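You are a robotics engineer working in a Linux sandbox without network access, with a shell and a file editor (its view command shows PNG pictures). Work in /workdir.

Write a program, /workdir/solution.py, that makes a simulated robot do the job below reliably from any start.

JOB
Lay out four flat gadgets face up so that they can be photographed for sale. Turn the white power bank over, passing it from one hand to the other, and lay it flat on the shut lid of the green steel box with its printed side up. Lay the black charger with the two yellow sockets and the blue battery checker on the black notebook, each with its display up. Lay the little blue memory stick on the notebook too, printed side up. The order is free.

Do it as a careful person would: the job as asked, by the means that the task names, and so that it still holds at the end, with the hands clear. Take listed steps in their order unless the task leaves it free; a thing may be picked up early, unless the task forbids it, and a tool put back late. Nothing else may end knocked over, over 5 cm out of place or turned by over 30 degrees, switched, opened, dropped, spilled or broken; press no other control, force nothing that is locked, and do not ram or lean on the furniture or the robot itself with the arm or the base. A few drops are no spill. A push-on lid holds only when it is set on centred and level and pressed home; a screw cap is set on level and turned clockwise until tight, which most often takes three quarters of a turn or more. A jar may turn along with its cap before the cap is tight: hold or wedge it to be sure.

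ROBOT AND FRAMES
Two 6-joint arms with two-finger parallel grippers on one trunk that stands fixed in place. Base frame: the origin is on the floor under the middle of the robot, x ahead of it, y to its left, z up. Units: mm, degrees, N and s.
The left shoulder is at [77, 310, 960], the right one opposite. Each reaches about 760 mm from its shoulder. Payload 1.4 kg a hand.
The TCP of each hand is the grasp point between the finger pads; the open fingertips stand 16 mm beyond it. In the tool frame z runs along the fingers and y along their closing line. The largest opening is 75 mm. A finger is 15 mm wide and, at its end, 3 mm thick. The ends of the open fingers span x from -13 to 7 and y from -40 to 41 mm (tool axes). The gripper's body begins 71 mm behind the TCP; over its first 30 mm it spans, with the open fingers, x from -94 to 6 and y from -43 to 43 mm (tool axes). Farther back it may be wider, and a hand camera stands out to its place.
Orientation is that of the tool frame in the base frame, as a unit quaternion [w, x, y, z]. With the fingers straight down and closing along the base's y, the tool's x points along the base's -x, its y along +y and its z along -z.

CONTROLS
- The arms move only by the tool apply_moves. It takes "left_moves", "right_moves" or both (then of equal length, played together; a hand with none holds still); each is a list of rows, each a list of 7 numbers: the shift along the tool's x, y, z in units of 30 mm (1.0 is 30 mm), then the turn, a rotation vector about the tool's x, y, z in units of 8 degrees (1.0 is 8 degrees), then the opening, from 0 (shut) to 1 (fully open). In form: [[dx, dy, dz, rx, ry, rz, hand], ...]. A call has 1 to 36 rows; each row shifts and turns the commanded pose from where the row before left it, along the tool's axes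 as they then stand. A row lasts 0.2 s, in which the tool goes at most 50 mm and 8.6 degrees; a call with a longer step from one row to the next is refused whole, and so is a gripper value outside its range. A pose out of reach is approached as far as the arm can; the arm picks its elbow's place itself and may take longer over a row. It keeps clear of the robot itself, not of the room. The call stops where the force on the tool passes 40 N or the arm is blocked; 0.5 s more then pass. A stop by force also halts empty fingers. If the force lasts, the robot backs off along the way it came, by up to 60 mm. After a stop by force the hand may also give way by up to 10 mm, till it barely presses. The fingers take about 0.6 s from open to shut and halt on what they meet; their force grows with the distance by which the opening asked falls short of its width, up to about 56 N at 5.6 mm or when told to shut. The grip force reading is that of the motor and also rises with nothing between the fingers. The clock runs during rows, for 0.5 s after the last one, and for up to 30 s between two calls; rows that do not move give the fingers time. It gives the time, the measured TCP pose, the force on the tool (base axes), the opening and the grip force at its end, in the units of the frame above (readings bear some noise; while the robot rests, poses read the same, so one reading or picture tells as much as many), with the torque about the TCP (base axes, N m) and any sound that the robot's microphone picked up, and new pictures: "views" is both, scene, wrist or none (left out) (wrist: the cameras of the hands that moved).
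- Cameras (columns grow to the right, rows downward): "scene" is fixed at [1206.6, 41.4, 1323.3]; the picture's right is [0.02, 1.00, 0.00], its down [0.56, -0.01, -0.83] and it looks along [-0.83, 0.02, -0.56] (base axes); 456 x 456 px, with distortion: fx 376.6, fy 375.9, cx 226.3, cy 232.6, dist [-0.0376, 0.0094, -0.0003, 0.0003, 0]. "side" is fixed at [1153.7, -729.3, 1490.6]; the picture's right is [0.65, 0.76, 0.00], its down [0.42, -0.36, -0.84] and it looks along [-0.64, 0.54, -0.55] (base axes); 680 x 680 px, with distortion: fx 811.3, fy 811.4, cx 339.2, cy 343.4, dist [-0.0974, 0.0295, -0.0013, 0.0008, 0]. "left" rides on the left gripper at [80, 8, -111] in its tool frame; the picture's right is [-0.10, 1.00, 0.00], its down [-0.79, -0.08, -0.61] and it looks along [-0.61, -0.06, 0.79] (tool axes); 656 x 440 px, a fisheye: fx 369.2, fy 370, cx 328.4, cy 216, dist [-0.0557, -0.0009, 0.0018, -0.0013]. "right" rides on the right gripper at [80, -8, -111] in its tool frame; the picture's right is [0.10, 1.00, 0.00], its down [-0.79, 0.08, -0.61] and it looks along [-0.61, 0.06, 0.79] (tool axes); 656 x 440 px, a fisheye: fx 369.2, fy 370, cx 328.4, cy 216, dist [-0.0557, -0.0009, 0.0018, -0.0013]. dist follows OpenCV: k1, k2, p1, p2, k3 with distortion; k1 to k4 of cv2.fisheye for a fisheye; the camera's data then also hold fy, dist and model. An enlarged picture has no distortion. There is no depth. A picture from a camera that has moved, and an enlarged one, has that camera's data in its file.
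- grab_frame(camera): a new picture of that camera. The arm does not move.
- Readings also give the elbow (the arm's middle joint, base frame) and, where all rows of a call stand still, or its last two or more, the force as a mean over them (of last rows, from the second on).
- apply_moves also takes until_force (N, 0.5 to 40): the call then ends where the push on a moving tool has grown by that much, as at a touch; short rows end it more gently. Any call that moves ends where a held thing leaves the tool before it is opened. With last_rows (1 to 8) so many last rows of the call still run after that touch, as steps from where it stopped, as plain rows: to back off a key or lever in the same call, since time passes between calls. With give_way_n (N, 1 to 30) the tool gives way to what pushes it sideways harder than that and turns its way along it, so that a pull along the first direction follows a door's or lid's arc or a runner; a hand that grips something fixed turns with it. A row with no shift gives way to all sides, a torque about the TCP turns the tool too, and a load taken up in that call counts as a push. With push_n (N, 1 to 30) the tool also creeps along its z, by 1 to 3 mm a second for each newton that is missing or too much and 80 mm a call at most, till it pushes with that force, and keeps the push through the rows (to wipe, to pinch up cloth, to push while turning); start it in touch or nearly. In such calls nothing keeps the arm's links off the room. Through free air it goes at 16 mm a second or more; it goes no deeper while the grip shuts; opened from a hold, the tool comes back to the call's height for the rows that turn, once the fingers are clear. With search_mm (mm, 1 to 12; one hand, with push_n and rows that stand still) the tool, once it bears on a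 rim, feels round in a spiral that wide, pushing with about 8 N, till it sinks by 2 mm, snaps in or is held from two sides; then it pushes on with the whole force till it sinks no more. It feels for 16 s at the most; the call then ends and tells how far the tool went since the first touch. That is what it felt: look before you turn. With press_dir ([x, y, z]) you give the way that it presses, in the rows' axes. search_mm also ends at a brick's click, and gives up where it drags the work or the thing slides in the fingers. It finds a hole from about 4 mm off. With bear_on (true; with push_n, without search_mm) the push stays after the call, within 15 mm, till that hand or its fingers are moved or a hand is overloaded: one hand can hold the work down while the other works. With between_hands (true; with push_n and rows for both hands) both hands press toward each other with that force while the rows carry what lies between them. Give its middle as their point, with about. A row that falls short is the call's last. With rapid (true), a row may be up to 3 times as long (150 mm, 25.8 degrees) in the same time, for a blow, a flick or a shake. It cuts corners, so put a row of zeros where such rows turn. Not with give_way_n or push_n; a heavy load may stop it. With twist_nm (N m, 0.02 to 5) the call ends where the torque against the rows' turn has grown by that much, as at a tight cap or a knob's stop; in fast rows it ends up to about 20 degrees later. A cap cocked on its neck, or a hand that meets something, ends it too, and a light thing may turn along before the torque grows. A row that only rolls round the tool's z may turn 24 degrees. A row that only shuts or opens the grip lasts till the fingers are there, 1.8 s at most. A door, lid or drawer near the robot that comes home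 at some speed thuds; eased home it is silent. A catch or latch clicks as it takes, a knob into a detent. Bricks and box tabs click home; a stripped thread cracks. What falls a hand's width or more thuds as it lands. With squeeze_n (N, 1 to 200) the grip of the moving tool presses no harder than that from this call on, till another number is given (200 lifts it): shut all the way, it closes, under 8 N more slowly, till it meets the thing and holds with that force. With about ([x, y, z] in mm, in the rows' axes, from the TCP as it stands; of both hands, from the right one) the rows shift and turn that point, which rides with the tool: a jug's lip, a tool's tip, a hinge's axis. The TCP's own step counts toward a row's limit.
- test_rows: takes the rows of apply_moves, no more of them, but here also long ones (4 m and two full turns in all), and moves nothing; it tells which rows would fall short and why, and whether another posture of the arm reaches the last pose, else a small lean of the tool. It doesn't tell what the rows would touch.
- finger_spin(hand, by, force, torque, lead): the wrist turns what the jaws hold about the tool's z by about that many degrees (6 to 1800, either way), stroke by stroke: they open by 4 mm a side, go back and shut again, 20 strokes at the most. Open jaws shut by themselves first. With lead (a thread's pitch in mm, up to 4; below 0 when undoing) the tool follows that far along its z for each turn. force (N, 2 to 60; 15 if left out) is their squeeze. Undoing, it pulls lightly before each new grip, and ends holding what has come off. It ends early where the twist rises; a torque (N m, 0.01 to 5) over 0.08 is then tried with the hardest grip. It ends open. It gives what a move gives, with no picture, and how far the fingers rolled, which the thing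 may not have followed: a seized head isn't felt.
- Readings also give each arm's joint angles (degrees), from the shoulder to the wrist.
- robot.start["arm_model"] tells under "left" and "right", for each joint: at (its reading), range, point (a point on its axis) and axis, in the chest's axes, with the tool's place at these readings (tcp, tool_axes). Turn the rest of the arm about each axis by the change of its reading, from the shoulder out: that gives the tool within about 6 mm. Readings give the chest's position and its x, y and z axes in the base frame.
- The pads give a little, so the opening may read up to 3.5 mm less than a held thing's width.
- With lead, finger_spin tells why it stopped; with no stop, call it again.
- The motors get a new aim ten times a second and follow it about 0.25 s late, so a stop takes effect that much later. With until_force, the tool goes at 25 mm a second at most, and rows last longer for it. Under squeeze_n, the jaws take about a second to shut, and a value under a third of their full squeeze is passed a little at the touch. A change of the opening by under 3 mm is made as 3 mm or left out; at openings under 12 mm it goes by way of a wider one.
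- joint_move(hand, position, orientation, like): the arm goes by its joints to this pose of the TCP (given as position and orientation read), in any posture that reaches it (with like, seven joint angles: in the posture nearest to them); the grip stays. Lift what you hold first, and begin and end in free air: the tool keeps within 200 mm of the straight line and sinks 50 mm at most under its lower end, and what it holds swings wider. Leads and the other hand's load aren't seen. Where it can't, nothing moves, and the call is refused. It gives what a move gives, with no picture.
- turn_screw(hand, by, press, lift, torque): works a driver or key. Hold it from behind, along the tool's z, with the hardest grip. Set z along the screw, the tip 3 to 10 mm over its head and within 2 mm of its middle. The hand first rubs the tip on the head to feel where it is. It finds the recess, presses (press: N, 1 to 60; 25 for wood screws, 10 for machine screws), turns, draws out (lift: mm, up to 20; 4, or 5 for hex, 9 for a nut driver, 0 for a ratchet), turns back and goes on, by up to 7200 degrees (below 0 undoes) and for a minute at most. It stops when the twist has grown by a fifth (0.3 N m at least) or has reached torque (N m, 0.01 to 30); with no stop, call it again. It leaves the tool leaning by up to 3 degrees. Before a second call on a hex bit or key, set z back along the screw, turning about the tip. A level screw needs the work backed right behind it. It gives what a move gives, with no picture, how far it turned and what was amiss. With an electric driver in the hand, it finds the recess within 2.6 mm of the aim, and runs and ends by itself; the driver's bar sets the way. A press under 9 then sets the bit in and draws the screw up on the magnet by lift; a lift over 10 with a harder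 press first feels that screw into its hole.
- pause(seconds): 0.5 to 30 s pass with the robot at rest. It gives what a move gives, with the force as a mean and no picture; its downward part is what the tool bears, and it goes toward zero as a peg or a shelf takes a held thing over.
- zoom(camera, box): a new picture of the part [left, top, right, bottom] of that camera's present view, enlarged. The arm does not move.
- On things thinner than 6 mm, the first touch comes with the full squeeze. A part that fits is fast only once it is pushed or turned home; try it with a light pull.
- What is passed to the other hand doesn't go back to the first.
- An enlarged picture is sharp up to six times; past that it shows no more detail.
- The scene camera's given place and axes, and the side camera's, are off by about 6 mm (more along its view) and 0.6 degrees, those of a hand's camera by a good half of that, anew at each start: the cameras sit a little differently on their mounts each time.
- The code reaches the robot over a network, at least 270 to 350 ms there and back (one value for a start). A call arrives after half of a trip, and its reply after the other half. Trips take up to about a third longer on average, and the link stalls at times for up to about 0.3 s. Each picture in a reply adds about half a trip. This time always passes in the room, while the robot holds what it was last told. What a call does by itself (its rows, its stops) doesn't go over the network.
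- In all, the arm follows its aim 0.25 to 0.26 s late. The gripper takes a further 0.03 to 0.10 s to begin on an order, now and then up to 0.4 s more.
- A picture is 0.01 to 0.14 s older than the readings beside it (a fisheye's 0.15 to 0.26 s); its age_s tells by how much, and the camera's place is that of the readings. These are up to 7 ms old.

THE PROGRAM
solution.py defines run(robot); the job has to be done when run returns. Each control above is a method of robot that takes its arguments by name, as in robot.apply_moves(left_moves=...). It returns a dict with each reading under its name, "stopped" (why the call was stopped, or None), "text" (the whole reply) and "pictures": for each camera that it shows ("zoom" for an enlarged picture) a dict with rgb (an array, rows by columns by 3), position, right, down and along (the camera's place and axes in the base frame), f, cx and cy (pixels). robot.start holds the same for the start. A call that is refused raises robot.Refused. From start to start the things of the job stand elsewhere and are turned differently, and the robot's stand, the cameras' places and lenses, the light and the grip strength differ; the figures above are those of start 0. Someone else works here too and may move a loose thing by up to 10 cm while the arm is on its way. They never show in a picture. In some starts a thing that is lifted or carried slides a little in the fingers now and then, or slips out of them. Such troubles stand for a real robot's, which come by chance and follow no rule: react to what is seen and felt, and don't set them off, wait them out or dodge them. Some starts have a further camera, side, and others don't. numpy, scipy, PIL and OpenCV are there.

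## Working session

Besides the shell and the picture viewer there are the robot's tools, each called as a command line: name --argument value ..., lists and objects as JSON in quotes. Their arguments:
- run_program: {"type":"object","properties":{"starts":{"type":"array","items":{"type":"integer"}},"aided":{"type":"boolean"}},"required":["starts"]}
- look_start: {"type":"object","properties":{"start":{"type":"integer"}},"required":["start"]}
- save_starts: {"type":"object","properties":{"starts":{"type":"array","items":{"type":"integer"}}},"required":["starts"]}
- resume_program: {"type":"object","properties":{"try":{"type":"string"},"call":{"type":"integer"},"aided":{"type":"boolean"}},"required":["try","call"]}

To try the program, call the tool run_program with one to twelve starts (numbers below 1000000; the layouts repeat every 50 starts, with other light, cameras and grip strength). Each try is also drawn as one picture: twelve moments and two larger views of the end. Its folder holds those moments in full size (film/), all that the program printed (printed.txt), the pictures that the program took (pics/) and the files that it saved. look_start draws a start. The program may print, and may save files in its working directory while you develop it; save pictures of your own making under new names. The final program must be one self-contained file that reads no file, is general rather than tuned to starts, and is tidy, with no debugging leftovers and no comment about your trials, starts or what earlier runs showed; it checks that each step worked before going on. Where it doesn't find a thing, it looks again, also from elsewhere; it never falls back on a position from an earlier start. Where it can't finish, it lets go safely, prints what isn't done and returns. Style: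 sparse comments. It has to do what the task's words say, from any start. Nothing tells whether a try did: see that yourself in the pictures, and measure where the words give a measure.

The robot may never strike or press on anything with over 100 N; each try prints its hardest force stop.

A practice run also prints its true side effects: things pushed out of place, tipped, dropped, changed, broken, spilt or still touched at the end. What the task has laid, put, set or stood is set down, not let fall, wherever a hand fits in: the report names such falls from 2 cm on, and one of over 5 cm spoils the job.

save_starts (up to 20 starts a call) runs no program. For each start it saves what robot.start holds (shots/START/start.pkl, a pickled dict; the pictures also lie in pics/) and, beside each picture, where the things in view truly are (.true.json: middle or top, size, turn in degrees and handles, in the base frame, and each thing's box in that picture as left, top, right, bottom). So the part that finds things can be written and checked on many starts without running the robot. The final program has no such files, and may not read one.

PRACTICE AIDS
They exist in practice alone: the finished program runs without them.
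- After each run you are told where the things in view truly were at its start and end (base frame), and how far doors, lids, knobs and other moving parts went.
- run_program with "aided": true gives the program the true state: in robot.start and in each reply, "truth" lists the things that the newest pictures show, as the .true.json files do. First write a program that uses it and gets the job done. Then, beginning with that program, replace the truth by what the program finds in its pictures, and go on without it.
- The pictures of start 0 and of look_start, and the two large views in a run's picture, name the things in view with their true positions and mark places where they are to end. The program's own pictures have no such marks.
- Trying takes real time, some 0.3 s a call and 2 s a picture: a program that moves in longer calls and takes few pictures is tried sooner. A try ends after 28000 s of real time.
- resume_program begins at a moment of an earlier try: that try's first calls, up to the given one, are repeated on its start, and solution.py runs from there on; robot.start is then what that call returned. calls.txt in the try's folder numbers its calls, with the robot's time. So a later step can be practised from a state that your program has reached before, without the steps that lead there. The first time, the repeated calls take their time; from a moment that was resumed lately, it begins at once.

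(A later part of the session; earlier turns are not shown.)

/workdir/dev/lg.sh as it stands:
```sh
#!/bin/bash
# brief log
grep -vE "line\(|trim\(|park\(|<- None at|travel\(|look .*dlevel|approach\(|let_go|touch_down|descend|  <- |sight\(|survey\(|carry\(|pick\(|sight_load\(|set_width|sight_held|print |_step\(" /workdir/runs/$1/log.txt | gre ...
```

run_program --starts '[117,118,119,120,121,122,124,125,126,127,128,129]'

```text
start 117: the program ran to its end; ended at 292 s after 172 calls; force stops 0; side effects: none; picture: runs/015_start117/film.png
truly, at the start (base frame, mm): power bank middle [475.0, 120.0, 728.0], turned 105.0 degrees; battery box lid middle [469.0, 248.0, 792.0], turned to -0.0 degrees (shut 0.0, open 105.0); black dual charger middle [342.0, -118.0, 736.0], turned 103.0 degrees; notebook middle [590.0, -120.0, 726.0], turned -90.0 degrees; blue battery checker middle [502.0, 39.0, 729.0], turned -46.0 degrees; usb stick middle [397.0, -320.0, 724.0], turned 5.0 degrees; battery box catch middle [470.0, 167.0, 799.0], turned to 0.0 degrees (shut 0.0, open 90.0); dual charger store key middle [348.0, -78.0, 753.0], slid to -0.0 (shut 0.0, open 2.0); dual charger start key middle [339.0, -80.0, 753.0], slid to -0.0 (shut 0.0, open 2.0); dual charger current roller middle [320.0, -84.0, 751.0], turned to -0.0 degrees (shut 0.0, open 360.0); dual charger left socket middle [374.0, -126.0, 734.0], slid to -0.0 (shut 0.0, open 0.0); dual charger right socket middle [368.0, -98.0, 734.0], slid to -0.0 (shut 0.0, open 0.0); dual charger power inlet middle [309.0, -105.0, 734.0], slid to -0.0 (shut 0.0, open 0.0); green steel battery box middle [470.0, 244.0, 757.0], turned 0.0 degrees; battery checker socket middle [484.0, 23.0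, 729.0], slid to -0.0 (shut 0.0, open 0.0); orange flight battery middle [651.0, 148.0, 733.0], turned 1.0 degrees
truly, at the end (base frame, mm): power bank middle [469.0, 254.0, 801.0], turned -90.0 degrees; battery box lid middle [469.0, 248.0, 792.0], turned to -0.0 degrees (shut 0.0, open 105.0); black dual charger middle [619.0, -144.0, 749.0], turned -1.0 degrees; notebook middle [590.0, -120.0, 726.0], turned -90.0 degrees; blue battery checker middle [521.0, -140.0, 742.0], turned 90.0 degrees; usb stick middle [528.0, -77.0, 737.0], turned 0.0 degrees; battery box catch middle [470.0, 167.0, 799.0], turned to 0.0 degrees (shut 0.0, open 90.0); green steel battery box middle [470.0, 244.0, 757.0], turned 0.0 degrees; kitchen scale tare button middle [344.0, -605.0, 739.0], slid to -0.0 (shut 0.0, open 2.0); kitchen scale middle [430.0, -550.0, 729.0], turned -90.0 degrees; battery checker socket middle [545.0, -140.0, 742.0], slid to -0.0 (shut 0.0, open 0.0)
truly, parts that move: battery box lid turns from 0 (shut) to 105 (open) degrees: -0 at the start, -0 to -0 on the way, -0 at the end; battery box catch turns from 0 (shut) to 90 (open) degrees: 0 at the start, 0 to 0 on the way, 0 at the end; dual charger store key slides from 0 (shut) to 2 (open) mm: -0 at the start, -0 to -0 on the way, -0 at the end; dual charger start key slides from 0 (shut) to 2 (open) mm: -0 at the start, -0 to -0 on the way, -0 at the end; dual charger current roller turns from 0 (shut) to 360 (open) degrees: -0 at the start, -0 to -0 on the way, -0 at the end; dual charger left socket slides from 0 (shut) to 0 (open) mm: -0 at the start, -0 to 0.3 on the way, -0 at the end; dual charger right socket slides from 0 (shut) to 0 (open) mm: -0 at the start, -0 to 0.3 on the way,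 -0 at the end; dual charger power inlet slides from 0 (shut) to 0 (open) mm: -0 at the start, -0 to -0 on the way, -0 at the end
Done: all four things lie in their places.
calls 172 t 286

start 118: the program ran to its end; ended at 260 s after 169 calls; force stops 1, the hardest at 40 N; side effects: none; picture: runs/015_start118/film.png
truly, at the start (base frame, mm): power bank middle [379.0, 92.0, 728.0], turned 87.0 degrees; battery box lid middle [369.0, 248.0, 792.0], turned to -0.0 degrees (shut 0.0, open 105.0); black dual charger middle [257.0, -249.0, 736.0], turned 30.0 degrees; notebook middle [510.0, -46.0, 726.0], turned 86.0 degrees; blue battery checker middle [281.0, 2.0, 729.0], turned -170.0 degrees; usb stick middle [343.0, -385.0, 724.0], turned 140.0 degrees; battery box catch middle [370.0, 167.0, 799.0], turned to 0.0 degrees (shut 0.0, open 90.0); dual charger store key middle [297.0, -243.0, 753.0], slid to -0.0 (shut 0.0, open 2.0); dual charger start key middle [293.0, -235.0, 753.0], slid to -0.0 (shut 0.0, open 2.0); battery checker socket middle [277.0, 26.0, 729.0], slid to -0.0 (shut 0.0, open 0.0); dual charger current roller middle [283.0, -218.0, 751.0], turned to -0.0 degrees (shut 0.0, open 360.0); dual charger right socket middle [283.0, -268.0, 734.0], slid to -0.0 (shut 0.0, open 0.0); dual charger power inlet middle [260.0, -214.0, 734.0], slid to -0.0 (shut 0.0, open 0.0); dual charger left socket middle [259.0, -282.0, 734.0], slid to -0.0 (shut 0.0, open 0.0); steel parts dish middle [555.0, -285.0, 741.0], turned -90.0 degrees; green steel battery box middle [370.0, 244.0, 757.0], turned 0.0 degrees
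truly, at the end (base frame, mm): power bank middle [372.0, 256.0, 801.0], turned -89.0 degrees; battery box lid middle [369.0, 248.0, 792.0], turned to -0.0 degrees (shut 0.0, open 105.0); black dual charger middle [569.0, -59.0, 749.0], turned -94.0 degrees; notebook middle [510.0, -46.0, 726.0], turned 86.0 degrees; blue battery checker middle [453.0, -50.0, 742.0], turned -94.0 degrees; usb stick middle [510.0, -49.0, 737.0], turned -94.0 degrees; battery box catch middle [370.0, 167.0, 799.0], turned to 0.0 degrees (shut 0.0, open 90.0); green steel battery box middle [370.0, 244.0, 757.0], turned 0.0 degrees; kitchen scale middle [330.0, -550.0, 729.0], turned -90.0 degrees; kitchen scale tare button middle [244.0, -605.0, 739.0], slid to -0.0 (shut 0.0, open 2.0); blue flight battery middle [551.0, 279.0, 733.0], turned 3.0 degrees; battery checker socket middle [429.0, -48.0, 742.0], slid to -0.0 (shut 0.0, open 0.0); sponge middle [535.0, 400.0, 736.0]; green flight battery middle [551.0, 213.0, 733.0], turned -2.0 degrees; steel parts dish middle [555.0, -285.0, 741.0], turned -90.0 degrees; mug middle [535.0, 510.0, 767.0], turned 30.0 degrees
truly, parts that move: battery box lid turns from 0 (shut) to 105 (open) degrees: -0 at the start, -0 to -0 on the way, -0 at the end; battery box catch turns from 0 (shut) to 90 (open) degrees: 0 at the start, 0 to 0 on the way, 0 at the end; dual charger store key slides from 0 (shut) to 2 (open) mm: -0 at the start, -0 to -0 on the way, -0 at the end; dual charger start key slides from 0 (shut) to 2 (open) mm: -0 at the start, -0 to -0 on the way, -0 at the end; battery checker socket slides from 0 (shut) to 0 (open) mm: -0 at the start, -0 to 0.3 on the way, -0 at the end; dual charger current roller turns from 0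 (shut) to 360 (open) degrees: -0 at the start, -0 to -0 on the way, -0 at the end; dual charger right socket slides from 0 (shut) to 0 (open) mm: -0 at the start, -0 to 0.3 on the way, -0 at the end; dual charger power inlet slides from 0 (shut) to 0 (open) mm: -0 at the start, -0 to 0.3 on the way, -0 at the end
Setback: the left arm was stopped: stopped in row 1 (left hand): the force on the tool passed its limit at 40 N (the readings are from after the stop); the commanded pose is now the measured one
Done: all four things lie in their places.
calls 169 t 256

start 119: the program ran to its end; ended at 307 s after 189 calls; force stops 0; side effects: none; picture: runs/015_start119/film.png
truly, at the start (base frame, mm): power bank middle [379.0, 42.0, 728.0], turned 87.0 degrees; battery box lid middle [369.0, 198.0, 792.0], turned to -0.0 degrees (shut 0.0, open 105.0); black dual charger middle [317.0, -238.0, 736.0], turned -77.0 degrees; notebook middle [479.0, -143.0, 726.0], turned 89.0 degrees; blue battery checker middle [308.0, -80.0, 729.0], turned -108.0 degrees; usb stick middle [356.0, -343.0, 724.0], turned -144.0 degrees; battery box catch middle [370.0, 117.0, 799.0], turned to 0.0 degrees (shut 0.0, open 90.0); green steel battery box middle [370.0, 194.0, 757.0], turned 0.0 degrees; battery checker socket middle [285.0, -72.0, 729.0], slid to -0.0 (shut 0.0, open 0.0); dual charger store key middle [311.0, -279.0, 753.0], slid to -0.0 (shut 0.0, open 2.0); dual charger start key middle [320.0, -276.0, 753.0], slid to -0.0 (shut 0.0, open 2.0); dual charger current roller middle [339.0, -272.0, 751.0], turned to -0.0 degrees (shut 0.0, open 360.0); purple flight battery middle [551.0, 32.0, 733.0], turned -4.0 degrees; orange flight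 battery middle [551.0, 98.0, 733.0], turned 1.0 degrees; dual charger power inlet middle [350.0, -250.0, 734.0], slid to -0.0 (shut 0.0, open 0.0); green flight battery middle [551.0, 162.0, 733.0], turned -2.0 degrees
truly, at the end (base frame, mm): power bank middle [369.0, 205.0, 801.0], turned -90.0 degrees; battery box lid middle [369.0, 198.0, 792.0], turned to -0.0 degrees (shut 0.0, open 105.0); black dual charger middle [533.0, -142.0, 749.0], turned -92.0 degrees; notebook middle [479.0, -143.0, 726.0], turned 89.0 degrees; blue battery checker middle [437.0, -121.0, 742.0], turned 179.0 degrees; usb stick middle [425.0, -187.0, 737.0], turned 178.0 degrees; green steel battery box middle [370.0, 194.0, 757.0], turned 0.0 degrees; battery box catch middle [370.0, 117.0, 799.0], turned to 0.0 degrees (shut 0.0, open 90.0); battery checker socket middle [438.0, -96.0, 742.0], slid to -0.0 (shut 0.0, open 0.0); dual charger store key middle [517.0, -179.0, 766.0], slid to -0.0 (shut 0.0, open 2.0); dual charger start key middle [526.0, -179.0, 766.0], slid to -0.0 (shut 0.0, open 2.0); dual charger right socket middle [503.0, -154.0, 747.0], slid to -0.0 (shut 0.0, open 0.0); sponge middle [535.0, 350.0, 736.0]; mug middle [535.0, 460.0, 767.0], turned 30.0 degrees; dual charger left socket middle [504.0, -126.0, 747.0], slid to -0.0 (shut 0.0, open 0.0); dual charger current roller middle [546.0, -180.0, 764.0], turned to -0.0 degrees (shut 0.0, open 360.0)
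truly, parts that move: battery box lid turns from 0 (shut) to 105 (open) degrees: -0 at the start, -0 to -0 on the way, -0 at the end; battery box catch turns from 0 (shut) to 90 (open) degrees: 0 at the start, 0 to 0 on the way, 0 at the end; battery checker socket slides from 0 (shut) to 0 (open) mm: -0 at the start, -0 to 0.3 on the way, -0 at the end; dual charger store key slides from 0 (shut) to 2 (open) mm: -0 at the start, -0 to -0 on the way, -0 at the end; dual charger start key slides from 0 (shut) to 2 (open) mm: -0 at the start, -0 to -0 on the way, -0 at the end; dual charger current roller turns from 0 (shut) to 360 (open) degrees: -0 at the start, -0 to -0 on the way, -0 at the end; dual charger power inlet slides from 0 (shut) to 0 (open) mm: -0 at the start, -0 to -0 on the way, -0 at the end; dual charger right socket slides from 0 (shut) to 0 (open) mm: -0 at the start, -0 to -0 on the way, -0 at the end
Setback: the right arm was stopped: stopped in row 6 (right hand): the held thing left the tool; the commanded pose is now the measured one
Done: all four things lie in their places.
calls 189 t 302

start 120: the program ran to its end; ended at 296 s after 192 calls; force stops 0; side effects: none; picture: runs/015_start120/film.png
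truly, at the start (base frame, mm): power bank middle [431.0, 54.0, 728.0], turned 107.0 degrees; battery box lid middle [419.0, 198.0, 792.0], turned to -0.0 degrees (shut 0.0, open 105.0); black dual charger middle [307.0, -284.0, 736.0], turned 158.0 degrees; notebook middle [540.0, -170.0, 726.0], turned -90.0 degrees; blue battery checker middle [472.0, -23.0, 729.0], turned -42.0 degrees; usb stick middle [397.0, -401.0, 724.0], turned -116.0 degrees; dual charger store key middle [277.0, -256.0, 753.0], slid to -0.0 (shut 0.0, open 2.0); dual charger start key middle [274.0, -265.0, 753.0], slid to -0.0 (shut 0.0, open 2.0); dual charger current roller middle [266.0, -283.0, 751.0], turned to -0.0 degrees (shut 0.0, open 360.0); dual charger right socket middle [305.0, -252.0, 734.0], slid to -0.0 (shut 0.0, open 0.0); dual charger left socket middle [331.0, -262.0, 734.0], slid to -0.0 (shut 0.0, open 0.0); lid middle [585.0, 580.0, 930.0], turned -90.0 degrees; mug middle [585.0, 460.0, 767.0], turned 30.0 degrees; water bottle middle [585.0, 580.0, 826.0], turned -90.0 degrees; sponge middle [585.0, 350.0, 736.0]; battery checker socket middle [455.0, -41.0, 729.0], slid to -0.0 (shut 0.0, open 0.0)
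truly, at the end (base frame, mm): power bank middle [409.0, 202.0, 801.0], turned -90.0 degrees; battery box lid middle [419.0, 198.0, 792.0], turned to -0.0 degrees (shut 0.0, open 105.0); black dual charger middle [564.0, -179.0, 749.0], turned -91.0 degrees; notebook middle [540.0, -170.0, 726.0], turned -90.0 degrees; blue battery checker middle [472.0, -194.0, 742.0], turned 90.0 degrees; usb stick middle [490.0, -130.0, 737.0], turned -1.0 degrees; battery box catch middle [420.0, 117.0, 799.0], turned to 0.0 degrees (shut 0.0, open 90.0); green steel battery box middle [420.0, 194.0, 757.0], turned 0.0 degrees; battery checker socket middle [497.0, -194.0, 742.0], slid to -0.0 (shut 0.0, open 0.0); dual charger store key middle [549.0, -216.0, 766.0], slid to -0.0 (shut 0.0, open 2.0); dual charger right socket middle [534.0, -192.0, 747.0], slid to -0.0 (shut 0.0, open 0.0); dual charger start key middle [558.0, -216.0, 766.0], slid to -0.0 (shut 0.0, open 2.0); dual charger left socket middle [535.0, -164.0, 747.0], slid to -0.0 (shut 0.0, open 0.0); kitchen scale middle [380.0, -600.0, 729.0], turned -90.0 degrees; dual charger current roller middle [578.0, -217.0, 764.0], turned to -0.0 degrees (shut 0.0, open 360.0); kitchen scale tare button middle [294.0, -655.0, 739.0], slid to -0.0 (shut 0.0, open 2.0)
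truly, parts that move: battery box lid turns from 0 (shut) to 105 (open) degrees: -0 at the start, -0 to -0 on the way, -0 at the end; dual charger store key slides from 0 (shut) to 2 (open) mm: -0 at the start, -0 to -0 on the way, -0 at the end; dual charger start key slides from 0 (shut) to 2 (open) mm: -0 at the start, -0 to -0 on the way, -0 at the end; dual charger current roller turns from 0 (shut) to 360 (open) degrees: -0 at the start, -0 to -0 on the way, -0 at the end; dual charger right socket slides from 0 (shut) to 0 (open) mm: -0 at the start, -0 to 0.3 on the way, -0 at the end; dual charger left socket slides from 0 (shut) to 0 (open) mm: -0 at the start, -0 to 0.3 on the way, -0 at the end; battery checker socket slides from 0 (shut) to 0 (open) mm: -0 at the start, -0 to 0.3 on the way, -0 at the end; battery box catch turns from 0 (shut) to 90 (open) degrees: 0 at the start, 0 to 0 on the way, 0 at the end
Setback: the charger slid in the fingers
Setback: the memory stick isn't where it was
Done: all four things lie in their places.
calls 192 t 292

start 121: the program ran to its end; ended at 409 s after 241 calls; force stops 0; side effects: none; picture: runs/015_start121/film.png
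truly, at the start (base frame, mm): power bank middle [430.0, 99.0, 728.0], turned 81.0 degrees; battery box lid middle [419.0, 248.0, 792.0], turned to -0.0 degrees (shut 0.0, open 105.0); black dual charger middle [346.0, -120.0, 736.0], turned -11.0 degrees; notebook middle [575.0, -72.0, 726.0], turned -61.0 degrees; blue battery checker middle [345.0, 36.0, 729.0], turned -167.0 degrees; usb stick middle [411.0, -346.0, 724.0], turned -179.0 degrees; dual charger store key middle [380.0, -142.0, 753.0], slid to -0.0 (shut 0.0, open 2.0); dual charger start key middle [382.0, -133.0, 753.0], slid to -0.0 (shut 0.0, open 2.0); dual charger current roller middle [386.0, -114.0, 751.0], turned to -0.0 degrees (shut 0.0, open 360.0); dual charger right socket middle [354.0, -152.0, 734.0], slid to -0.0 (shut 0.0, open 0.0); battery box catch middle [420.0, 167.0, 799.0], turned to 0.0 degrees (shut 0.0, open 90.0); dual charger left socket middle [326.0, -146.0, 734.0], slid to -0.0 (shut 0.0, open 0.0); dual charger power inlet middle [371.0, -95.0, 734.0], slid to -0.0 (shut 0.0, open 0.0); battery checker socket middle [340.0, 60.0, 729.0], slid to -0.0 (shut 0.0, open 0.0); green steel battery box middle [420.0, 244.0, 757.0], turned 0.0 degrees; steel parts dish middle [605.0, -285.0, 741.0], turned -90.0 degrees
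truly, at the end (base frame, mm): power bank middle [420.0, 258.0, 801.0], turned 90.0 degrees; battery box lid middle [419.0, 248.0, 792.0], turned to -0.0 degrees (shut 0.0, open 105.0); black dual charger middle [590.0, -38.0, 749.0], turned 28.0 degrees; notebook middle [575.0, -72.0, 726.0], turned -61.0 degrees; blue battery checker middle [508.0, -92.0, 742.0], turned 118.0 degrees; usb stick middle [551.0, -148.0, 737.0], turned -151.0 degrees; battery box catch middle [420.0, 167.0, 799.0], turned to 0.0 degrees (shut 0.0, open 90.0); green steel battery box middle [420.0, 244.0, 757.0], turned 0.0 degrees; kitchen scale middle [380.0, -550.0, 729.0], turned -90.0 degrees; kitchen scale tare button middle [294.0, -605.0, 739.0], slid to -0.0 (shut 0.0, open 2.0); blue flight battery middle [601.0, 279.0, 733.0], turned 3.0 degrees; battery checker socket middle [530.0, -81.0, 742.0], slid to -0.0 (shut 0.0, open 0.0); sponge middle [585.0, 400.0, 736.0]; green flight battery middle [601.0, 213.0, 733.0], turned -2.0 degrees
truly, parts that move: battery box lid turns from 0 (shut) to 105 (open) degrees: -0 at the start, -0 to -0 on the way, -0 at the end; dual charger store key slides from 0 (shut) to 2 (open) mm: -0 at the start, -0 to -0 on the way, -0 at the end; dual charger start key slides from 0 (shut) to 2 (open) mm: -0 at the start, -0 to -0 on the way, -0 at the end; dual charger current roller turns from 0 (shut) to 360 (open) degrees: -0 at the start, -0 to -0 on the way, -0 at the end; dual charger right socket slides from 0 (shut) to 0 (open) mm: -0 at the start, -0 to -0 on the way, -0 at the end; battery box catch turns from 0 (shut) to 90 (open) degrees: 0 at the start, 0 to 0 on the way, 0 at the end; dual charger left socket slides from 0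 (shut) to 0 (open) mm: -0 at the start, -0 to -0 on the way, -0 at the end; dual charger power inlet slides from 0 (shut) to 0 (open) mm: -0 at the start, -0 to -0 on the way, -0 at the end
Setback: the right arm was stopped: stopped in row 13 (right hand): the held thing left the tool; the commanded pose is now the measured one
Done: all four things lie in their places.
calls 241 t 404

start 122: the program ran to its end; ended at 230 s after 143 calls; force stops 0; side effects: none; picture: runs/015_start122/film.png
truly, at the start (base frame, mm): power bank middle [429.0, 92.0, 728.0], turned 87.0 degrees; battery box lid middle [419.0, 248.0, 792.0], turned to -0.0 degrees (shut 0.0, open 105.0); black dual charger middle [320.0, -337.0, 736.0], turned -15.0 degrees; notebook middle [575.0, -77.0, 726.0], turned -86.0 degrees; blue battery checker middle [363.0, -75.0, 729.0], turned 37.0 degrees; usb stick middle [469.0, -326.0, 724.0], turned 21.0 degrees; battery box catch middle [420.0, 167.0, 799.0], turned to 0.0 degrees (shut 0.0, open 90.0); green steel battery box middle [420.0, 244.0, 757.0], turned 0.0 degrees; dual charger current roller middle [360.0, -333.0, 751.0], turned to -0.0 degrees (shut 0.0, open 360.0); battery checker socket middle [377.0, -95.0, 729.0], slid to -0.0 (shut 0.0, open 0.0); dual charger start key middle [355.0, -352.0, 753.0], slid to -0.0 (shut 0.0, open 2.0); dual charger power inlet middle [346.0, -314.0, 734.0], slid to -0.0 (shut 0.0, open 0.0); dual charger store key middle [353.0, -361.0, 753.0], slid to -0.0 (shut 0.0, open 2.0); dual charger left socket middle [299.0, -362.0, 734.0], slid to -0.0 (shut 0.0, open 0.0); dual charger right socket middle [326.0, -369.0, 734.0], slid to -0.0 (shut 0.0, open 0.0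); purple flight battery middle [601.0, 82.0, 733.0], turned -4.0 degrees
truly, at the end (base frame, mm): power bank middle [417.0, 252.0, 801.0], turned -90.0 degrees; battery box lid middle [419.0, 248.0, 792.0], turned to -0.0 degrees (shut 0.0, open 105.0); black dual charger middle [516.0, -80.0, 749.0], turned -86.0 degrees; notebook middle [575.0, -76.0, 726.0], turned -86.0 degrees; blue battery checker middle [608.0, -104.0, 742.0], turned 5.0 degrees; usb stick middle [594.0, -54.0, 737.0], turned 4.0 degrees; battery box catch middle [420.0, 167.0, 799.0], turned to 0.0 degrees (shut 0.0, open 90.0); green steel battery box middle [420.0, 244.0, 757.0], turned 0.0 degrees; kitchen scale middle [380.0, -550.0, 729.0], turned -90.0 degrees; kitchen scale tare button middle [294.0, -605.0, 739.0], slid to -0.0 (shut 0.0, open 2.0); dual charger store key middle [503.0, -119.0, 766.0], slid to -0.0 (shut 0.0, open 2.0); dual charger start key middle [513.0, -118.0, 766.0], slid to -0.0 (shut 0.0, open 2.0); dual charger right socket middle [487.0, -96.0, 747.0], slid to -0.0 (shut 0.0, open 0.0); dual charger current roller middle [532.0, -117.0, 764.0], turned to -0.0 degrees (shut 0.0, open 360.0); dual charger left socket middle [485.0, -68.0, 747.0], slid to -0.0 (shut 0.0, open 0.0); blue flight battery middle [601.0, 278.0, 733.0], turned 3.0 degrees
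truly, parts that move: battery box lid turns from 0 (shut) to 105 (open) degrees: -0 at the start, -0 to -0 on the way, -0 at the end; battery box catch turns from 0 (shut) to 90 (open) degrees: 0 at the start, 0 to 0 on the way, 0 at the end; dual charger current roller turns from 0 (shut) to 360 (open) degrees: -0 at the start, -0 to -0 on the way, -0 at the end; battery checker socket slides from 0 (shut) to 0 (open) mm: -0 at the start, -0 to 0.3 on the way, -0 at the end; dual charger start key slides from 0 (shut) to 2 (open) mm: -0 at the start, -0 to -0 on the way, -0 at the end; dual charger power inlet slides from 0 (shut) to 0 (open) mm: -0 at the start, -0 to -0 on the way, -0 at the end; dual charger store key slides from 0 (shut) to 2 (open) mm: -0 at the start, -0 to -0 on the way, -0 at the end; dual charger left socket slides from 0 (shut) to 0 (open) mm: -0 at the start, -0 to 0.3 on the way, -0 at the end
Done: all four things lie in their places.
calls 143 t 226

start 124: the program ran to its end; ended at 310 s after 185 calls; force stops 0; side effects: none; picture: runs/015_start124/film.png
truly, at the start (base frame, mm): power bank middle [429.0, 142.0, 728.0], turned 87.0 degrees; battery box lid middle [419.0, 298.0, 792.0], turned to -0.0 degrees (shut 0.0, open 105.0); black dual charger middle [355.0, -156.0, 736.0], turned -36.0 degrees; notebook middle [524.0, 0.0, 726.0], turned -92.0 degrees; blue battery checker middle [354.0, 71.0, 729.0], turned 172.0 degrees; usb stick middle [444.0, -349.0, 724.0], turned -76.0 degrees; dual charger current roller middle [394.0, -167.0, 751.0], turned to -0.0 degrees (shut 0.0, open 360.0); dual charger start key middle [382.0, -183.0, 753.0], slid to -0.0 (shut 0.0, open 2.0); dual charger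 store key middle [377.0, -191.0, 753.0], slid to -0.0 (shut 0.0, open 2.0); dual charger power inlet middle [388.0, -144.0, 734.0], slid to -0.0 (shut 0.0, open 0.0); dual charger left socket middle [326.0, -171.0, 734.0], slid to -0.0 (shut 0.0, open 0.0); battery box catch middle [420.0, 217.0, 799.0], turned to 0.0 degrees (shut 0.0, open 90.0); battery checker socket middle [358.0, 95.0, 729.0], slid to -0.0 (shut 0.0, open 0.0); steel parts dish middle [605.0, -235.0, 741.0], turned -90.0 degrees; green steel battery box middle [420.0, 294.0, 757.0], turned 0.0 degrees; purple flight battery middle [601.0, 132.0, 733.0], turned -4.0 degrees
truly, at the end (base frame, mm): power bank middle [412.0, 305.0, 801.0], turned -89.0 degrees; battery box lid middle [419.0, 298.0, 792.0], turned to -0.0 degrees (shut 0.0, open 105.0); black dual charger middle [471.0, -9.0, 749.0], turned 87.0 degrees; notebook middle [524.0, 0.0, 726.0], turned -92.0 degrees; blue battery checker middle [568.0, 3.0, 742.0], turned 177.0 degrees; usb stick middle [552.0, -54.0, 737.0], turned -2.0 degrees; battery box catch middle [420.0, 217.0, 799.0], turned to 0.0 degrees (shut 0.0, open 90.0); green steel battery box middle [420.0, 294.0, 757.0], turned 0.0 degrees; kitchen scale middle [380.0, -500.0, 729.0], turned -90.0 degrees; kitchen scale tare button middle [294.0, -555.0, 739.0], slid to -0.0 (shut 0.0, open 2.0); dual charger current roller middle [459.0, 29.0, 764.0], turned to -0.0 degrees (shut 0.0, open 360.0); dual charger start key middle [478.0, 28.0, 766.0], slid to -0.0 (shut 0.0, open 2.0); dual charger power inlet middle [442.0, 12.0, 747.0], slid to -0.0 (shut 0.0, open 0.0); dual charger store key middle [488.0, 28.0, 766.0], slid to -0.0 (shut 0.0, open 2.0); blue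 flight battery middle [601.0, 328.0, 733.0], turned 3.0 degrees; green flight battery middle [601.0, 262.0, 733.0], turned -2.0 degrees
truly, parts that move: battery box lid turns from 0 (shut) to 105 (open) degrees: -0 at the start, -0 to -0 on the way, -0 at the end; dual charger current roller turns from 0 (shut) to 360 (open) degrees: -0 at the start, -0 to -0 on the way, -0 at the end; dual charger start key slides from 0 (shut) to 2 (open) mm: -0 at the start, -0 to -0 on the way, -0 at the end; dual charger store key slides from 0 (shut) to 2 (open) mm: -0 at the start, -0 to -0 on the way, -0 at the end; dual charger power inlet slides from 0 (shut) to 0 (open) mm: -0 at the start, -0 to -0 on the way, -0 at the end; dual charger left socket slides from 0 (shut) to 0 (open) mm: -0 at the start, -0 to 0.3 on the way, -0 at the end; battery box catch turns from 0 (shut) to 90 (open) degrees: 0 at the start, 0 to 0 on the way, 0 at the end; battery checker socket slides from 0 (shut) to 0 (open) mm: -0 at the start, -0 to 0.3 on the way, -0 at the end
Done: all four things lie in their places.
calls 185 t 305

start 125: the program ran to its end; ended at 240 s after 148 calls; force stops 0; side effects: none; picture: runs/015_start125/film.png
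truly, at the start (base frame, mm): power bank middle [479.0, 42.0, 728.0], turned 87.0 degrees; battery box lid middle [469.0, 198.0, 792.0], turned to -0.0 degrees (shut 0.0, open 105.0); black dual charger middle [343.0, -178.0, 736.0], turned 80.0 degrees; notebook middle [639.0, -144.0, 726.0], turned 102.0 degrees; blue battery checker middle [394.0, -63.0, 729.0], turned 168.0 degrees; usb stick middle [401.0, -376.0, 724.0], turned 88.0 degrees; dual charger current roller middle [336.0, -138.0, 751.0], turned to -0.0 degrees (shut 0.0, open 360.0); dual charger power inlet middle [317.0, -154.0, 734.0], slid to -0.0 (shut 0.0, open 0.0); battery checker socket middle [399.0, -39.0, 729.0], slid to -0.0 (shut 0.0, open 0.0); lid middle [635.0, 580.0, 930.0], turned -90.0 degrees; green steel battery box middle [470.0, 194.0, 757.0], turned 0.0 degrees; mug middle [635.0, 460.0, 767.0], turned 30.0 degrees; battery box catch middle [470.0, 117.0, 799.0], turned to 0.0 degrees (shut 0.0, open 90.0); water bottle middle [635.0, 580.0, 826.0], turned -90.0 degrees; steel parts dish middle [655.0, -335.0, 741.0], turned -90.0 degrees; sponge middle [635.0, 350.0, 736.0]
truly, at the end (base frame, mm): power bank middle [466.0, 207.0, 801.0], turned -88.0 degrees; battery box lid middle [469.0, 198.0, 792.0], turned to -0.0 degrees (shut 0.0, open 105.0); black dual charger middle [651.0, -117.0, 749.0], turned 12.0 degrees; notebook middle [639.0, -144.0, 726.0], turned 102.0 degrees; blue battery checker middle [560.0, -129.0, 742.0], turned 102.0 degrees; usb stick middle [603.0, -196.0, 737.0], turned -168.0 degrees; battery box catch middle [470.0, 117.0, 799.0], turned to 0.0 degrees (shut 0.0, open 90.0); green steel battery box middle [470.0, 194.0, 757.0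], turned 0.0 degrees; kitchen scale middle [430.0, -600.0, 729.0], turned -90.0 degrees; kitchen scale tare button middle [344.0, -655.0, 739.0], slid to -0.0 (shut 0.0, open 2.0)
truly, parts that move: battery box lid turns from 0 (shut) to 105 (open) degrees: -0 at the start, -0 to -0 on the way, -0 at the end; dual charger current roller turns from 0 (shut) to 360 (open) degrees: -0 at the start, -0 to -0 on the way, -0 at the end; dual charger power inlet slides from 0 (shut) to 0 (open) mm: -0 at the start, -0 to -0 on the way, -0 at the end; battery checker socket slides from 0 (shut) to 0 (open) mm: -0 at the start, -0 to 0.3 on the way, -0 at the end; battery box catch turns from 0 (shut) to 90 (open) degrees: 0 at the start, 0 to 0 on the way, 0 at the end; kitchen scale tare button slides from 0 (shut) to 2 (open) mm: -0 at the start, -0 to -0 on the way, -0 at the end; dual charger left socket slides from 0 (shut) to 0 (open) mm: -0 at the start, -0 to -0 on the way, -0 at the end; dual charger start key slides from 0 (shut) to 2 (open) mm: -0 at the start, -0 to -0 on the way, -0 at the end
Done: all four things lie in their places.
calls 148 t 235

start 126: the program ran to its end; ended at 265 s after 181 calls; force stops 0; side effects: none; picture: runs/015_start126/film.png
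truly, at the start (base frame, mm): power bank middle [479.0, 142.0, 728.0], turned 87.0 degrees; battery box lid middle [469.0, 298.0, 792.0], turned to -0.0 degrees (shut 0.0, open 105.0); black dual charger middle [482.0, -116.0, 736.0], turned -19.0 degrees; notebook middle [682.0, -25.0, 726.0], turned -95.0 degrees; blue battery checker middle [424.0, 63.0, 729.0], turned -7.0 degrees; usb stick middle [538.0, -259.0, 724.0], turned -45.0 degrees; battery box catch middle [470.0, 217.0, 799.0], turned to 0.0 degrees (shut 0.0, open 90.0); dual charger current roller middle [522.0, -115.0, 751.0], turned to -0.0 degrees (shut 0.0, open 360.0); dual charger power inlet middle [510.0, -95.0, 734.0], slid to -0.0 (shut 0.0, open 0.0); battery checker socket middle [421.0, 39.0, 729.0], slid to -0.0 (shut 0.0, open 0.0); green steel battery box middle [470.0, 294.0, 757.0], turned 0.0 degrees; steel parts dish middle [655.0, -235.0, 741.0], turned -90.0 degrees; kitchen scale middle [430.0, -500.0, 729.0], turned -90.0 degrees; orange flight battery middle [651.0, 198.0, 733.0], turned 1.0 degrees; purple flight battery middle [651.0, 132.0, 733.0], turned -4.0 degrees; green flight battery middle [651.0, 262.0, 733.0], turned -2.0 degrees
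truly, at the end (base frame, mm): power bank middle [468.0, 304.0, 801.0], turned -90.0 degrees; battery box lid middle [469.0, 298.0, 792.0], turned to -0.0 degrees (shut 0.0, open 105.0); black dual charger middle [679.0, -64.0, 749.0], turned -4.0 degrees; notebook middle [682.0, -25.0, 726.0], turned -95.0 degrees; blue battery checker middle [636.0, 19.0, 742.0], turned -5.0 degrees; usb stick middle [586.0, -54.0, 737.0], turned 85.0 degrees; battery box catch middle [470.0, 217.0, 799.0], turned to 0.0 degrees (shut 0.0, open 90.0); green steel battery box middle [470.0, 294.0, 757.0], turned 0.0 degrees; kitchen scale tare button middle [344.0, -555.0, 739.0], slid to -0.0 (shut 0.0, open 2.0); kitchen scale middle [430.0, -500.0, 729.0], turned -90.0 degrees
truly, parts that move: battery box lid turns from 0 (shut) to 105 (open) degrees: -0 at the start, -0 to -0 on the way, -0 at the end; battery box catch turns from 0 (shut) to 90 (open) degrees: 0 at the start, 0 to 0 on the way, 0 at the end; dual charger current roller turns from 0 (shut) to 360 (open) degrees: -0 at the start, -0 to -0 on the way, -0 at the end; dual charger power inlet slides from 0 (shut) to 0 (open) mm: -0 at the start, -0 to -0 on the way, -0 at the end; battery checker socket slides from 0 (shut) to 0 (open) mm: -0 at the start, -0 to 0.3 on the way, -0 at the end; kitchen scale tare button slides from 0 (shut) to 2 (open) mm: -0 at the start, -0 to -0 on the way, -0 at the end; dual charger store key slides from 0 (shut) to 2 (open) mm: -0 at the start, -0 to -0 on the way, -0 at the end; dual charger start key slides from 0 (shut) to 2 (open) mm: -0 at the start, -0 to -0 on the way, -0 at the end
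Done: all four things lie in their places.
calls 181 t 256

start 127: the program ran to its end; ended at 265 s after 163 calls; force stops 0; side effects: none; picture: runs/015_start127/film.png
truly, at the start (base frame, mm): power bank middle [379.0, 42.0, 728.0], turned 87.0 degrees; battery box lid middle [369.0, 198.0, 792.0], turned to -0.0 degrees (shut 0.0, open 105.0); black dual charger middle [260.0, -301.0, 736.0], turned 137.0 degrees; notebook middle [599.0, -155.0, 726.0], turned 95.0 degrees; blue battery checker middle [292.0, -179.0, 729.0], turned -121.0 degrees; usb stick middle [387.0, -306.0, 724.0], turned 130.0 degrees; dual charger store key middle [242.0, -264.0, 753.0], slid to -0.0 (shut 0.0, open 2.0); dual charger start key middle [236.0, -271.0, 753.0], slid to -0.0 (shut 0.0, open 2.0); dual charger right socket middle [270.0, -270.0, 734.0], slid to -0.0 (shut 0.0, open 0.0); dual charger left socket middle [291.0, -289.0, 734.0], slid to -0.0 (shut 0.0, open 0.0); battery checker socket middle [271.0, -166.0, 729.0], slid to -0.0 (shut 0.0, open 0.0); dual charger current roller middle [223.0, -285.0, 751.0], turned to -0.0 degrees (shut 0.0, open 360.0); mug middle [535.0, 460.0, 767.0], turned 30.0 degrees; green steel battery box middle [370.0, 194.0, 757.0], turned 0.0 degrees; water bottle middle [535.0, 580.0, 826.0], turned -90.0 degrees; sponge middle [535.0, 350.0, 736.0]
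truly, at the end (base frame, mm): power bank middle [367.0, 203.0, 801.0], turned -89.0 degrees; battery box lid middle [369.0, 198.0, 792.0], turned to -0.0 degrees (shut 0.0, open 105.0); black dual charger middle [542.0, -155.0, 749.0], turned 95.0 degrees; notebook middle [599.0, -155.0, 726.0], turned 95.0 degrees; blue battery checker middle [627.0, -137.0, 742.0], turned -177.0 degrees; usb stick middle [629.0, -196.0, 737.0], turned -176.0 degrees; battery box catch middle [370.0, 117.0, 799.0], turned to 0.0 degrees (shut 0.0, open 90.0); green steel battery box middle [370.0, 194.0, 757.0], turned 0.0 degrees; sponge middle [535.0, 350.0, 736.0]; kitchen scale middle [330.0, -600.0, 729.0], turned -90.0 degrees; mug middle [535.0, 460.0, 767.0], turned 30.0 degrees; dual charger power inlet middle [511.0, -137.0, 747.0], slid to -0.0 (shut 0.0, open 0.0); blue flight battery middle [551.0, 228.0, 733.0], turned 3.0 degrees; dual charger current roller middle [525.0, -118.0, 764.0], turned to -0.0 degrees (shut 0.0, open 360.0); steel parts dish middle [555.0, -335.0, 741.0], turned -90.0 degrees; green flight battery middle [551.0, 162.0, 733.0], turned -2.0 degrees
truly, parts that move: battery box lid turns from 0 (shut) to 105 (open) degrees: -0 at the start, -0 to -0 on the way, -0 at the end; dual charger store key slides from 0 (shut) to 2 (open) mm: -0 at the start, -0 to -0 on the way, -0 at the end; dual charger start key slides from 0 (shut) to 2 (open) mm: -0 at the start, -0 to -0 on the way, -0 at the end; dual charger right socket slides from 0 (shut) to 0 (open) mm: -0 at the start, -0 to 0.3 on the way, -0 at the end; dual charger left socket slides from 0 (shut) to 0 (open) mm: -0 at the start, -0 to 0.3 on the way, -0 at the end; battery checker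 socket slides from 0 (shut) to 0 (open) mm: -0 at the start, -0 to 0.3 on the way, -0 at the end; dual charger current roller turns from 0 (shut) to 360 (open) degrees: -0 at the start, -0 to -0 on the way, -0 at the end; battery box catch turns from 0 (shut) to 90 (open) degrees: 0 at the start, 0 to 0 on the way, 0 at the end
Setback: the power bank isn't where it was
Done: all four things lie in their places.
calls 163 t 260

start 128: the program ran to its end; ended at 236 s after 148 calls; force stops 0; side effects: none; picture: runs/015_start128/film.png
truly, at the start (base frame, mm): power bank middle [429.0, 42.0, 728.0], turned 87.0 degrees; battery box lid middle [419.0, 198.0, 792.0], turned to -0.0 degrees (shut 0.0, open 105.0); black dual charger middle [317.0, -232.0, 736.0], turned -81.0 degrees; notebook middle [567.0, -131.0, 726.0], turned -98.0 degrees; blue battery checker middle [302.0, 7.0, 729.0], turned 26.0 degrees; usb stick middle [430.0, -428.0, 724.0], turned 153.0 degrees; dual charger store key middle [308.0, -272.0, 753.0], slid to -0.0 (shut 0.0, open 2.0); dual charger start key middle [318.0, -270.0, 753.0], slid to -0.0 (shut 0.0, open 2.0); dual charger current roller middle [337.0, -267.0, 751.0], turned to -0.0 degrees (shut 0.0, open 360.0); battery checker socket middle [313.0, -15.0, 729.0], slid to -0.0 (shut 0.0, open 0.0); lid middle [585.0, 580.0, 930.0], turned -90.0 degrees; green steel battery box middle [420.0, 194.0, 757.0], turned 0.0 degrees; mug middle [585.0, 460.0, 767.0], turned 30.0 degrees; battery box catch middle [420.0, 117.0, 799.0], turned to 0.0 degrees (shut 0.0, open 90.0); water bottle middle [585.0, 580.0, 826.0], turned -90.0 degrees; sponge middle [585.0, 350.0, 736.0]
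truly, at the end (base frame, mm): power bank middle [416.0, 203.0, 801.0], turned -90.0 degrees; battery box lid middle [419.0, 198.0, 792.0], turned to -0.0 degrees (shut 0.0, open 105.0); black dual charger middle [582.0, -134.0, 749.0], turned -99.0 degrees; notebook middle [567.0, -130.0, 726.0], turned -98.0 degrees; blue battery checker middle [488.0, -146.0, 742.0], turned 82.0 degrees; usb stick middle [513.0, -82.0, 737.0], turned 172.0 degrees; battery box catch middle [420.0, 117.0, 799.0], turned to 0.0 degrees (shut 0.0, open 90.0); green steel battery box middle [420.0, 194.0, 757.0], turned 0.0 degrees; battery checker socket middle [512.0, -150.0, 742.0], slid to -0.0 (shut 0.0, open 0.0); kitchen scale middle [380.0, -600.0, 729.0], turned -90.0 degrees; dual charger store key middle [561.0, -170.0, 766.0], slid to -0.0 (shut 0.0, open 2.0); dual charger start key middle [571.0, -171.0, 766.0], slid to -0.0 (shut 0.0, open 2.0); dual charger right socket middle [551.0, -144.0, 747.0], slid to -0.0 (shut 0.0, open 0.0); kitchen scale tare button middle [294.0, -655.0, 739.0], slid to -0.0 (shut 0.0, open 2.0); sponge middle [585.0, 350.0, 736.0]; mug middle [585.0, 460.0, 767.0], turned 30.0 degrees
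truly, parts that move: battery box lid turns from 0 (shut) to 105 (open) degrees: -0 at the start, -0 to -0 on the way, -0 at the end; dual charger store key slides from 0 (shut) to 2 (open) mm: -0 at the start, -0 to -0 on the way, -0 at the end; dual charger start key slides from 0 (shut) to 2 (open) mm: -0 at the start, -0 to -0 on the way, -0 at the end; dual charger current roller turns from 0 (shut) to 360 (open) degrees: -0 at the start, -0 to -0 on the way, -0 at the end; battery checker socket slides from 0 (shut) to 0 (open) mm: -0 at the start, -0 to 0.3 on the way, -0 at the end; battery box catch turns from 0 (shut) to 90 (open) degrees: 0 at the start, 0 to 0 on the way, 0 at the end; kitchen scale tare button slides from 0 (shut) to 2 (open) mm: -0 at the start, -0 to -0 on the way, -0 at the end; dual charger power inlet slides from 0 (shut) to 0 (open) mm: -0 at the start, -0 to -0 on the way, -0 at the end
Done: all four things lie in their places.
calls 148 t 231

start 129: the program ran to its end; ended at 271 s after 162 calls; force stops 0; side effects: none; picture: runs/015_start129/film.png
truly, at the start (base frame, mm): power bank middle [479.0, 92.0, 728.0], turned 87.0 degrees; battery box lid middle [469.0, 248.0, 792.0], turned to -0.0 degrees (shut 0.0, open 105.0); black dual charger middle [362.0, -178.0, 736.0], turned 56.0 degrees; notebook middle [625.0, -62.0, 726.0], turned 71.0 degrees; blue battery checker middle [430.0, -27.0, 729.0], turned 114.0 degrees; usb stick middle [460.0, -323.0, 724.0], turned -68.0 degrees; dual charger current roller middle [372.0, -139.0, 751.0], turned to -0.0 degrees (shut 0.0, open 360.0); dual charger start key middle [388.0, -150.0, 753.0], slid to -0.0 (shut 0.0, open 2.0); dual charger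 store key middle [396.0, -155.0, 753.0], slid to -0.0 (shut 0.0, open 2.0); dual charger power inlet middle [349.0, -145.0, 734.0], slid to -0.0 (shut 0.0, open 0.0); dual charger left socket middle [378.0, -206.0, 734.0], slid to -0.0 (shut 0.0, open 0.0); dual charger right socket middle [394.0, -183.0, 734.0], slid to -0.0 (shut 0.0, open 0.0); battery checker socket middle [453.0, -17.0, 729.0], slid to -0.0 (shut 0.0, open 0.0); green steel battery box middle [470.0, 244.0, 757.0], turned 0.0 degrees; battery box catch middle [470.0, 167.0, 799.0], turned to 0.0 degrees (shut 0.0, open 90.0); lid middle [635.0, 630.0, 930.0], turned -90.0 degrees
truly, at the end (base frame, mm): power bank middle [467.0, 254.0, 801.0], turned -90.0 degrees; battery box lid middle [469.0, 248.0, 792.0], turned to -0.0 degrees (shut 0.0, open 105.0); black dual charger middle [654.0, -92.0, 749.0], turned -19.0 degrees; notebook middle [625.0, -62.0, 726.0], turned 71.0 degrees; blue battery checker middle [568.0, -18.0, 742.0], turned 70.0 degrees; usb stick middle [554.0, -86.0, 737.0], turned -18.0 degrees; battery box catch middle [470.0, 167.0, 799.0], turned to 0.0 degrees (shut 0.0, open 90.0); green steel battery box middle [470.0, 244.0, 757.0], turned 0.0 degrees; kitchen scale tare button middle [344.0, -605.0, 739.0], slid to -0.0 (shut 0.0, open 2.0); kitchen scale middle [430.0, -550.0, 729.0], turned -90.0 degrees
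truly, parts that move: battery box lid turns from 0 (shut) to 105 (open) degrees: -0 at the start, -0 to -0 on the way, -0 at the end; dual charger current roller turns from 0 (shut) to 360 (open) degrees: -0 at the start, -0 to -0 on the way, -0 at the end; dual charger start key slides from 0 (shut) to 2 (open) mm: -0 at the start, -0 to -0 on the way, -0 at the end; dual charger store key slides from 0 (shut) to 2 (open) mm: -0 at the start, -0 to -0 on the way, -0 at the end; dual charger power inlet slides from 0 (shut) to 0 (open) mm: -0 at the start, -0 to -0 on the way, -0 at the end; dual charger left socket slides from 0 (shut) to 0 (open) mm: -0 at the start, -0 to 0.3 on the way, -0 at the end; dual charger right socket slides from 0 (shut) to 0 (open) mm: -0 at the start, -0 to -0 on the way, -0 at the end; battery checker socket slides from 0 (shut) to 0 (open) mm: -0 at the start, -0 to 0.3 on the way, -0 at the end
Setback: the checker isn't where it was
Done: all four things lie in their places.
calls 162 t 266
```

```bash
cd /workdir && grep -B14 -A22 STOPPED runs/015_start118/log.txt | sed -E 's/^ *([0-9]+) +[0-9.]+ +/\1 /' | cut -c1-175; echo; dev/lg.sh 015_start121 150 | sed -n '/STOPPED/,$p' | grep -vE "settle|held|register|follow_s"; grep "print power" runs/015_start121/log.txt
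```

```text
152 <- None at <226.0 -299.0 974.6 az0.0 t-7.8 r-0.1> w74.9 F[-0.8 -0.6 -2. ]
152 lay(left, [371.7 256.5 802.0 y-0.3], box)
152 travel(left, <385.4 256.4 840.9 az-0.3 t-25.0 r-0.0>)
153 <- None at <385.0 256.7 841.5 az-0.0 t-25.1 r-0.1> w67.4 F[ 1.6 -1.1  0.2]
154 look left dlevel [-0.4  0.1  0.1  0.2]
154 follow_support(left, box)
155 settle box [371.6 251.5 756.5 y-0.3] -> ([372.5 249.8 756.5 y0.1], 0.85)
155 <- [0.0 0.0 0.0 y0.0] 
155 trim(left, <385.4 256.4 840.9 az-0.3 t-25.0 r-0.0>, (6, 4, 6, 2, 2, 2), 1) -> None [-0.5 -0.8  0.3  0.1  0.   0.5]
156 line(left, <385.4 256.4 822.9 az-0.3 t-25.0 r-0.0>, 8) -> None at <385.1 256.6 823.7 az-0.1 t-24.9 r0.1> w67.4 F[0.3 0.5 0.3]
156 trim(left, <385.4 256.4 822.9 az-0.3 t-25.0 r-0.0>, (3, 2, 3, 1.20, 1.20, 1.20), 3) -> None [ 0.1 -0.2  0.9  0.2 -0.1  0.1]
156 touch_down(left, <385.4 256.4 812.9 az-0.3 t-25.0 r-0.0>, 5)
157 line(left, <385.4 256.4 807.9 az-0.3 t-25.0 r-0.0>, 4, None) -> None at <382.1 256.9 814.5 az-0.2 t-24.5 r0.1> w67.4 F[-1.8  1.2 10.8]
157 <- <385.4 256.4 807.9 az-0.3 t-25.0 r-0.0> at <382.1 256.9 814.5 az-0.2 t-24.5 r0.1> w67.4 F[-1.8  1.2 10.8]
158 STOPPED stopped in row 1 (left hand): the force on the tool passed its limit at 40 N (the readings are from after the stop); the commanded pose is now the measured one
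158 !! set_width: Setback the left arm was stopped: stopped in row 1 (left hand): the force on the tool passed its limit at 40 N (the readings are from after the stop); the co
158 !! lay: Setback the left arm was stopped: stopped in row 1 (left hand): the force on the tool passed its limit at 40 N (the readings are from after the stop); the commande
158 !! bank_step: Setback the left arm was stopped: stopped in row 1 (left hand): the force on the tool passed its limit at 40 N (the readings are from after the stop); the co
158 recover()
159 set_width(left, 75.00) -> None at <384.8 257.3 812.2 az-0.1 t-24.7 r0.1> w74.9 F[-0.3 -0.7  0. ]
160 line(left, <372.3 257.3 854.5 az-0.1 t-24.7 r0.1>) -> None at <372.0 257.6 853.3 az-0.2 t-24.8 r0.1> w74.9 F[ 0.5  1.2 -4.7]
160 travel(left, <225.0 300.0 975.0 az-0.0 t-8.0 r0.0>, 75.00)
161 <- None at <223.9 299.3 973.5 az0.1 t-8.4 r0.2> w74.9 F[-3.2 -3.1 -3.5]
161 survey()
161 park()
168 print power bank 0.258
169 print memory stick 0.261
169 <- None box[371.6 251.5 756.5 y-0.3] notebook[512.6 -41.8 726.5 y-3.7] bank[373.9 257.0 802.0 y0.6] checker[455.6 -50.2 742.0 y-94.3] charger[571.0 -56.9 749.5 y-94.0] sti
169 recover()
169 run() -> None 
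169 cpu 28

122 recover()
134 plan_slide((right), power bank) -> (right, <429.9 112.0 752.1 az105.0 t-34.0 r0.0>, [-60. -50.   0.]) 
134 slide(power bank, right, <429.9 112.0 752.1 az105.0 t-34.0 r0.0>, [-60. -50.   0.])
160 pass_over(power bank)
160 plan_pass(power bank, right, <-25.7 0.0 9.2 az-0.0 t-10.0 r0.0>, left, ([ 13.3  -0.  -10.1] [ 39.    0.  175.7])) -> ([400. -20. 950.] [ 89.4  11.
184 set_aside(left)
184 lay(left, [390.0 -60.0 728.0 y-80.0], None, False)
210 pass_over(power bank)
210 plan_pass(power bank, right, <-27.9 0.0 9.1 az-0.0 t-27.0 r0.0>, left, ([ 13.3  -0.  -10.1] [ 39.    0.  175.7])) -> ([ 400. -100.  930.] [ 89.4  
224 lay(left, [420.0 251.7 802.0 y-0.2], box)
241 recover()
241 run() -> None 
241 cpu 34
  11    4.8     print power bank 0.001
  37   52.7     print power bank 0.001
  64   94.2     print power bank 0.002
  89  137.8     print power bank 0.001
 107  167.6     print power bank 0.001
 133  207.3     print power bank 0.123
 151  241.8     print power bank 0.204
 200  330.2     print power bank 0.001
 240  404.5     print power bank 0.219
```

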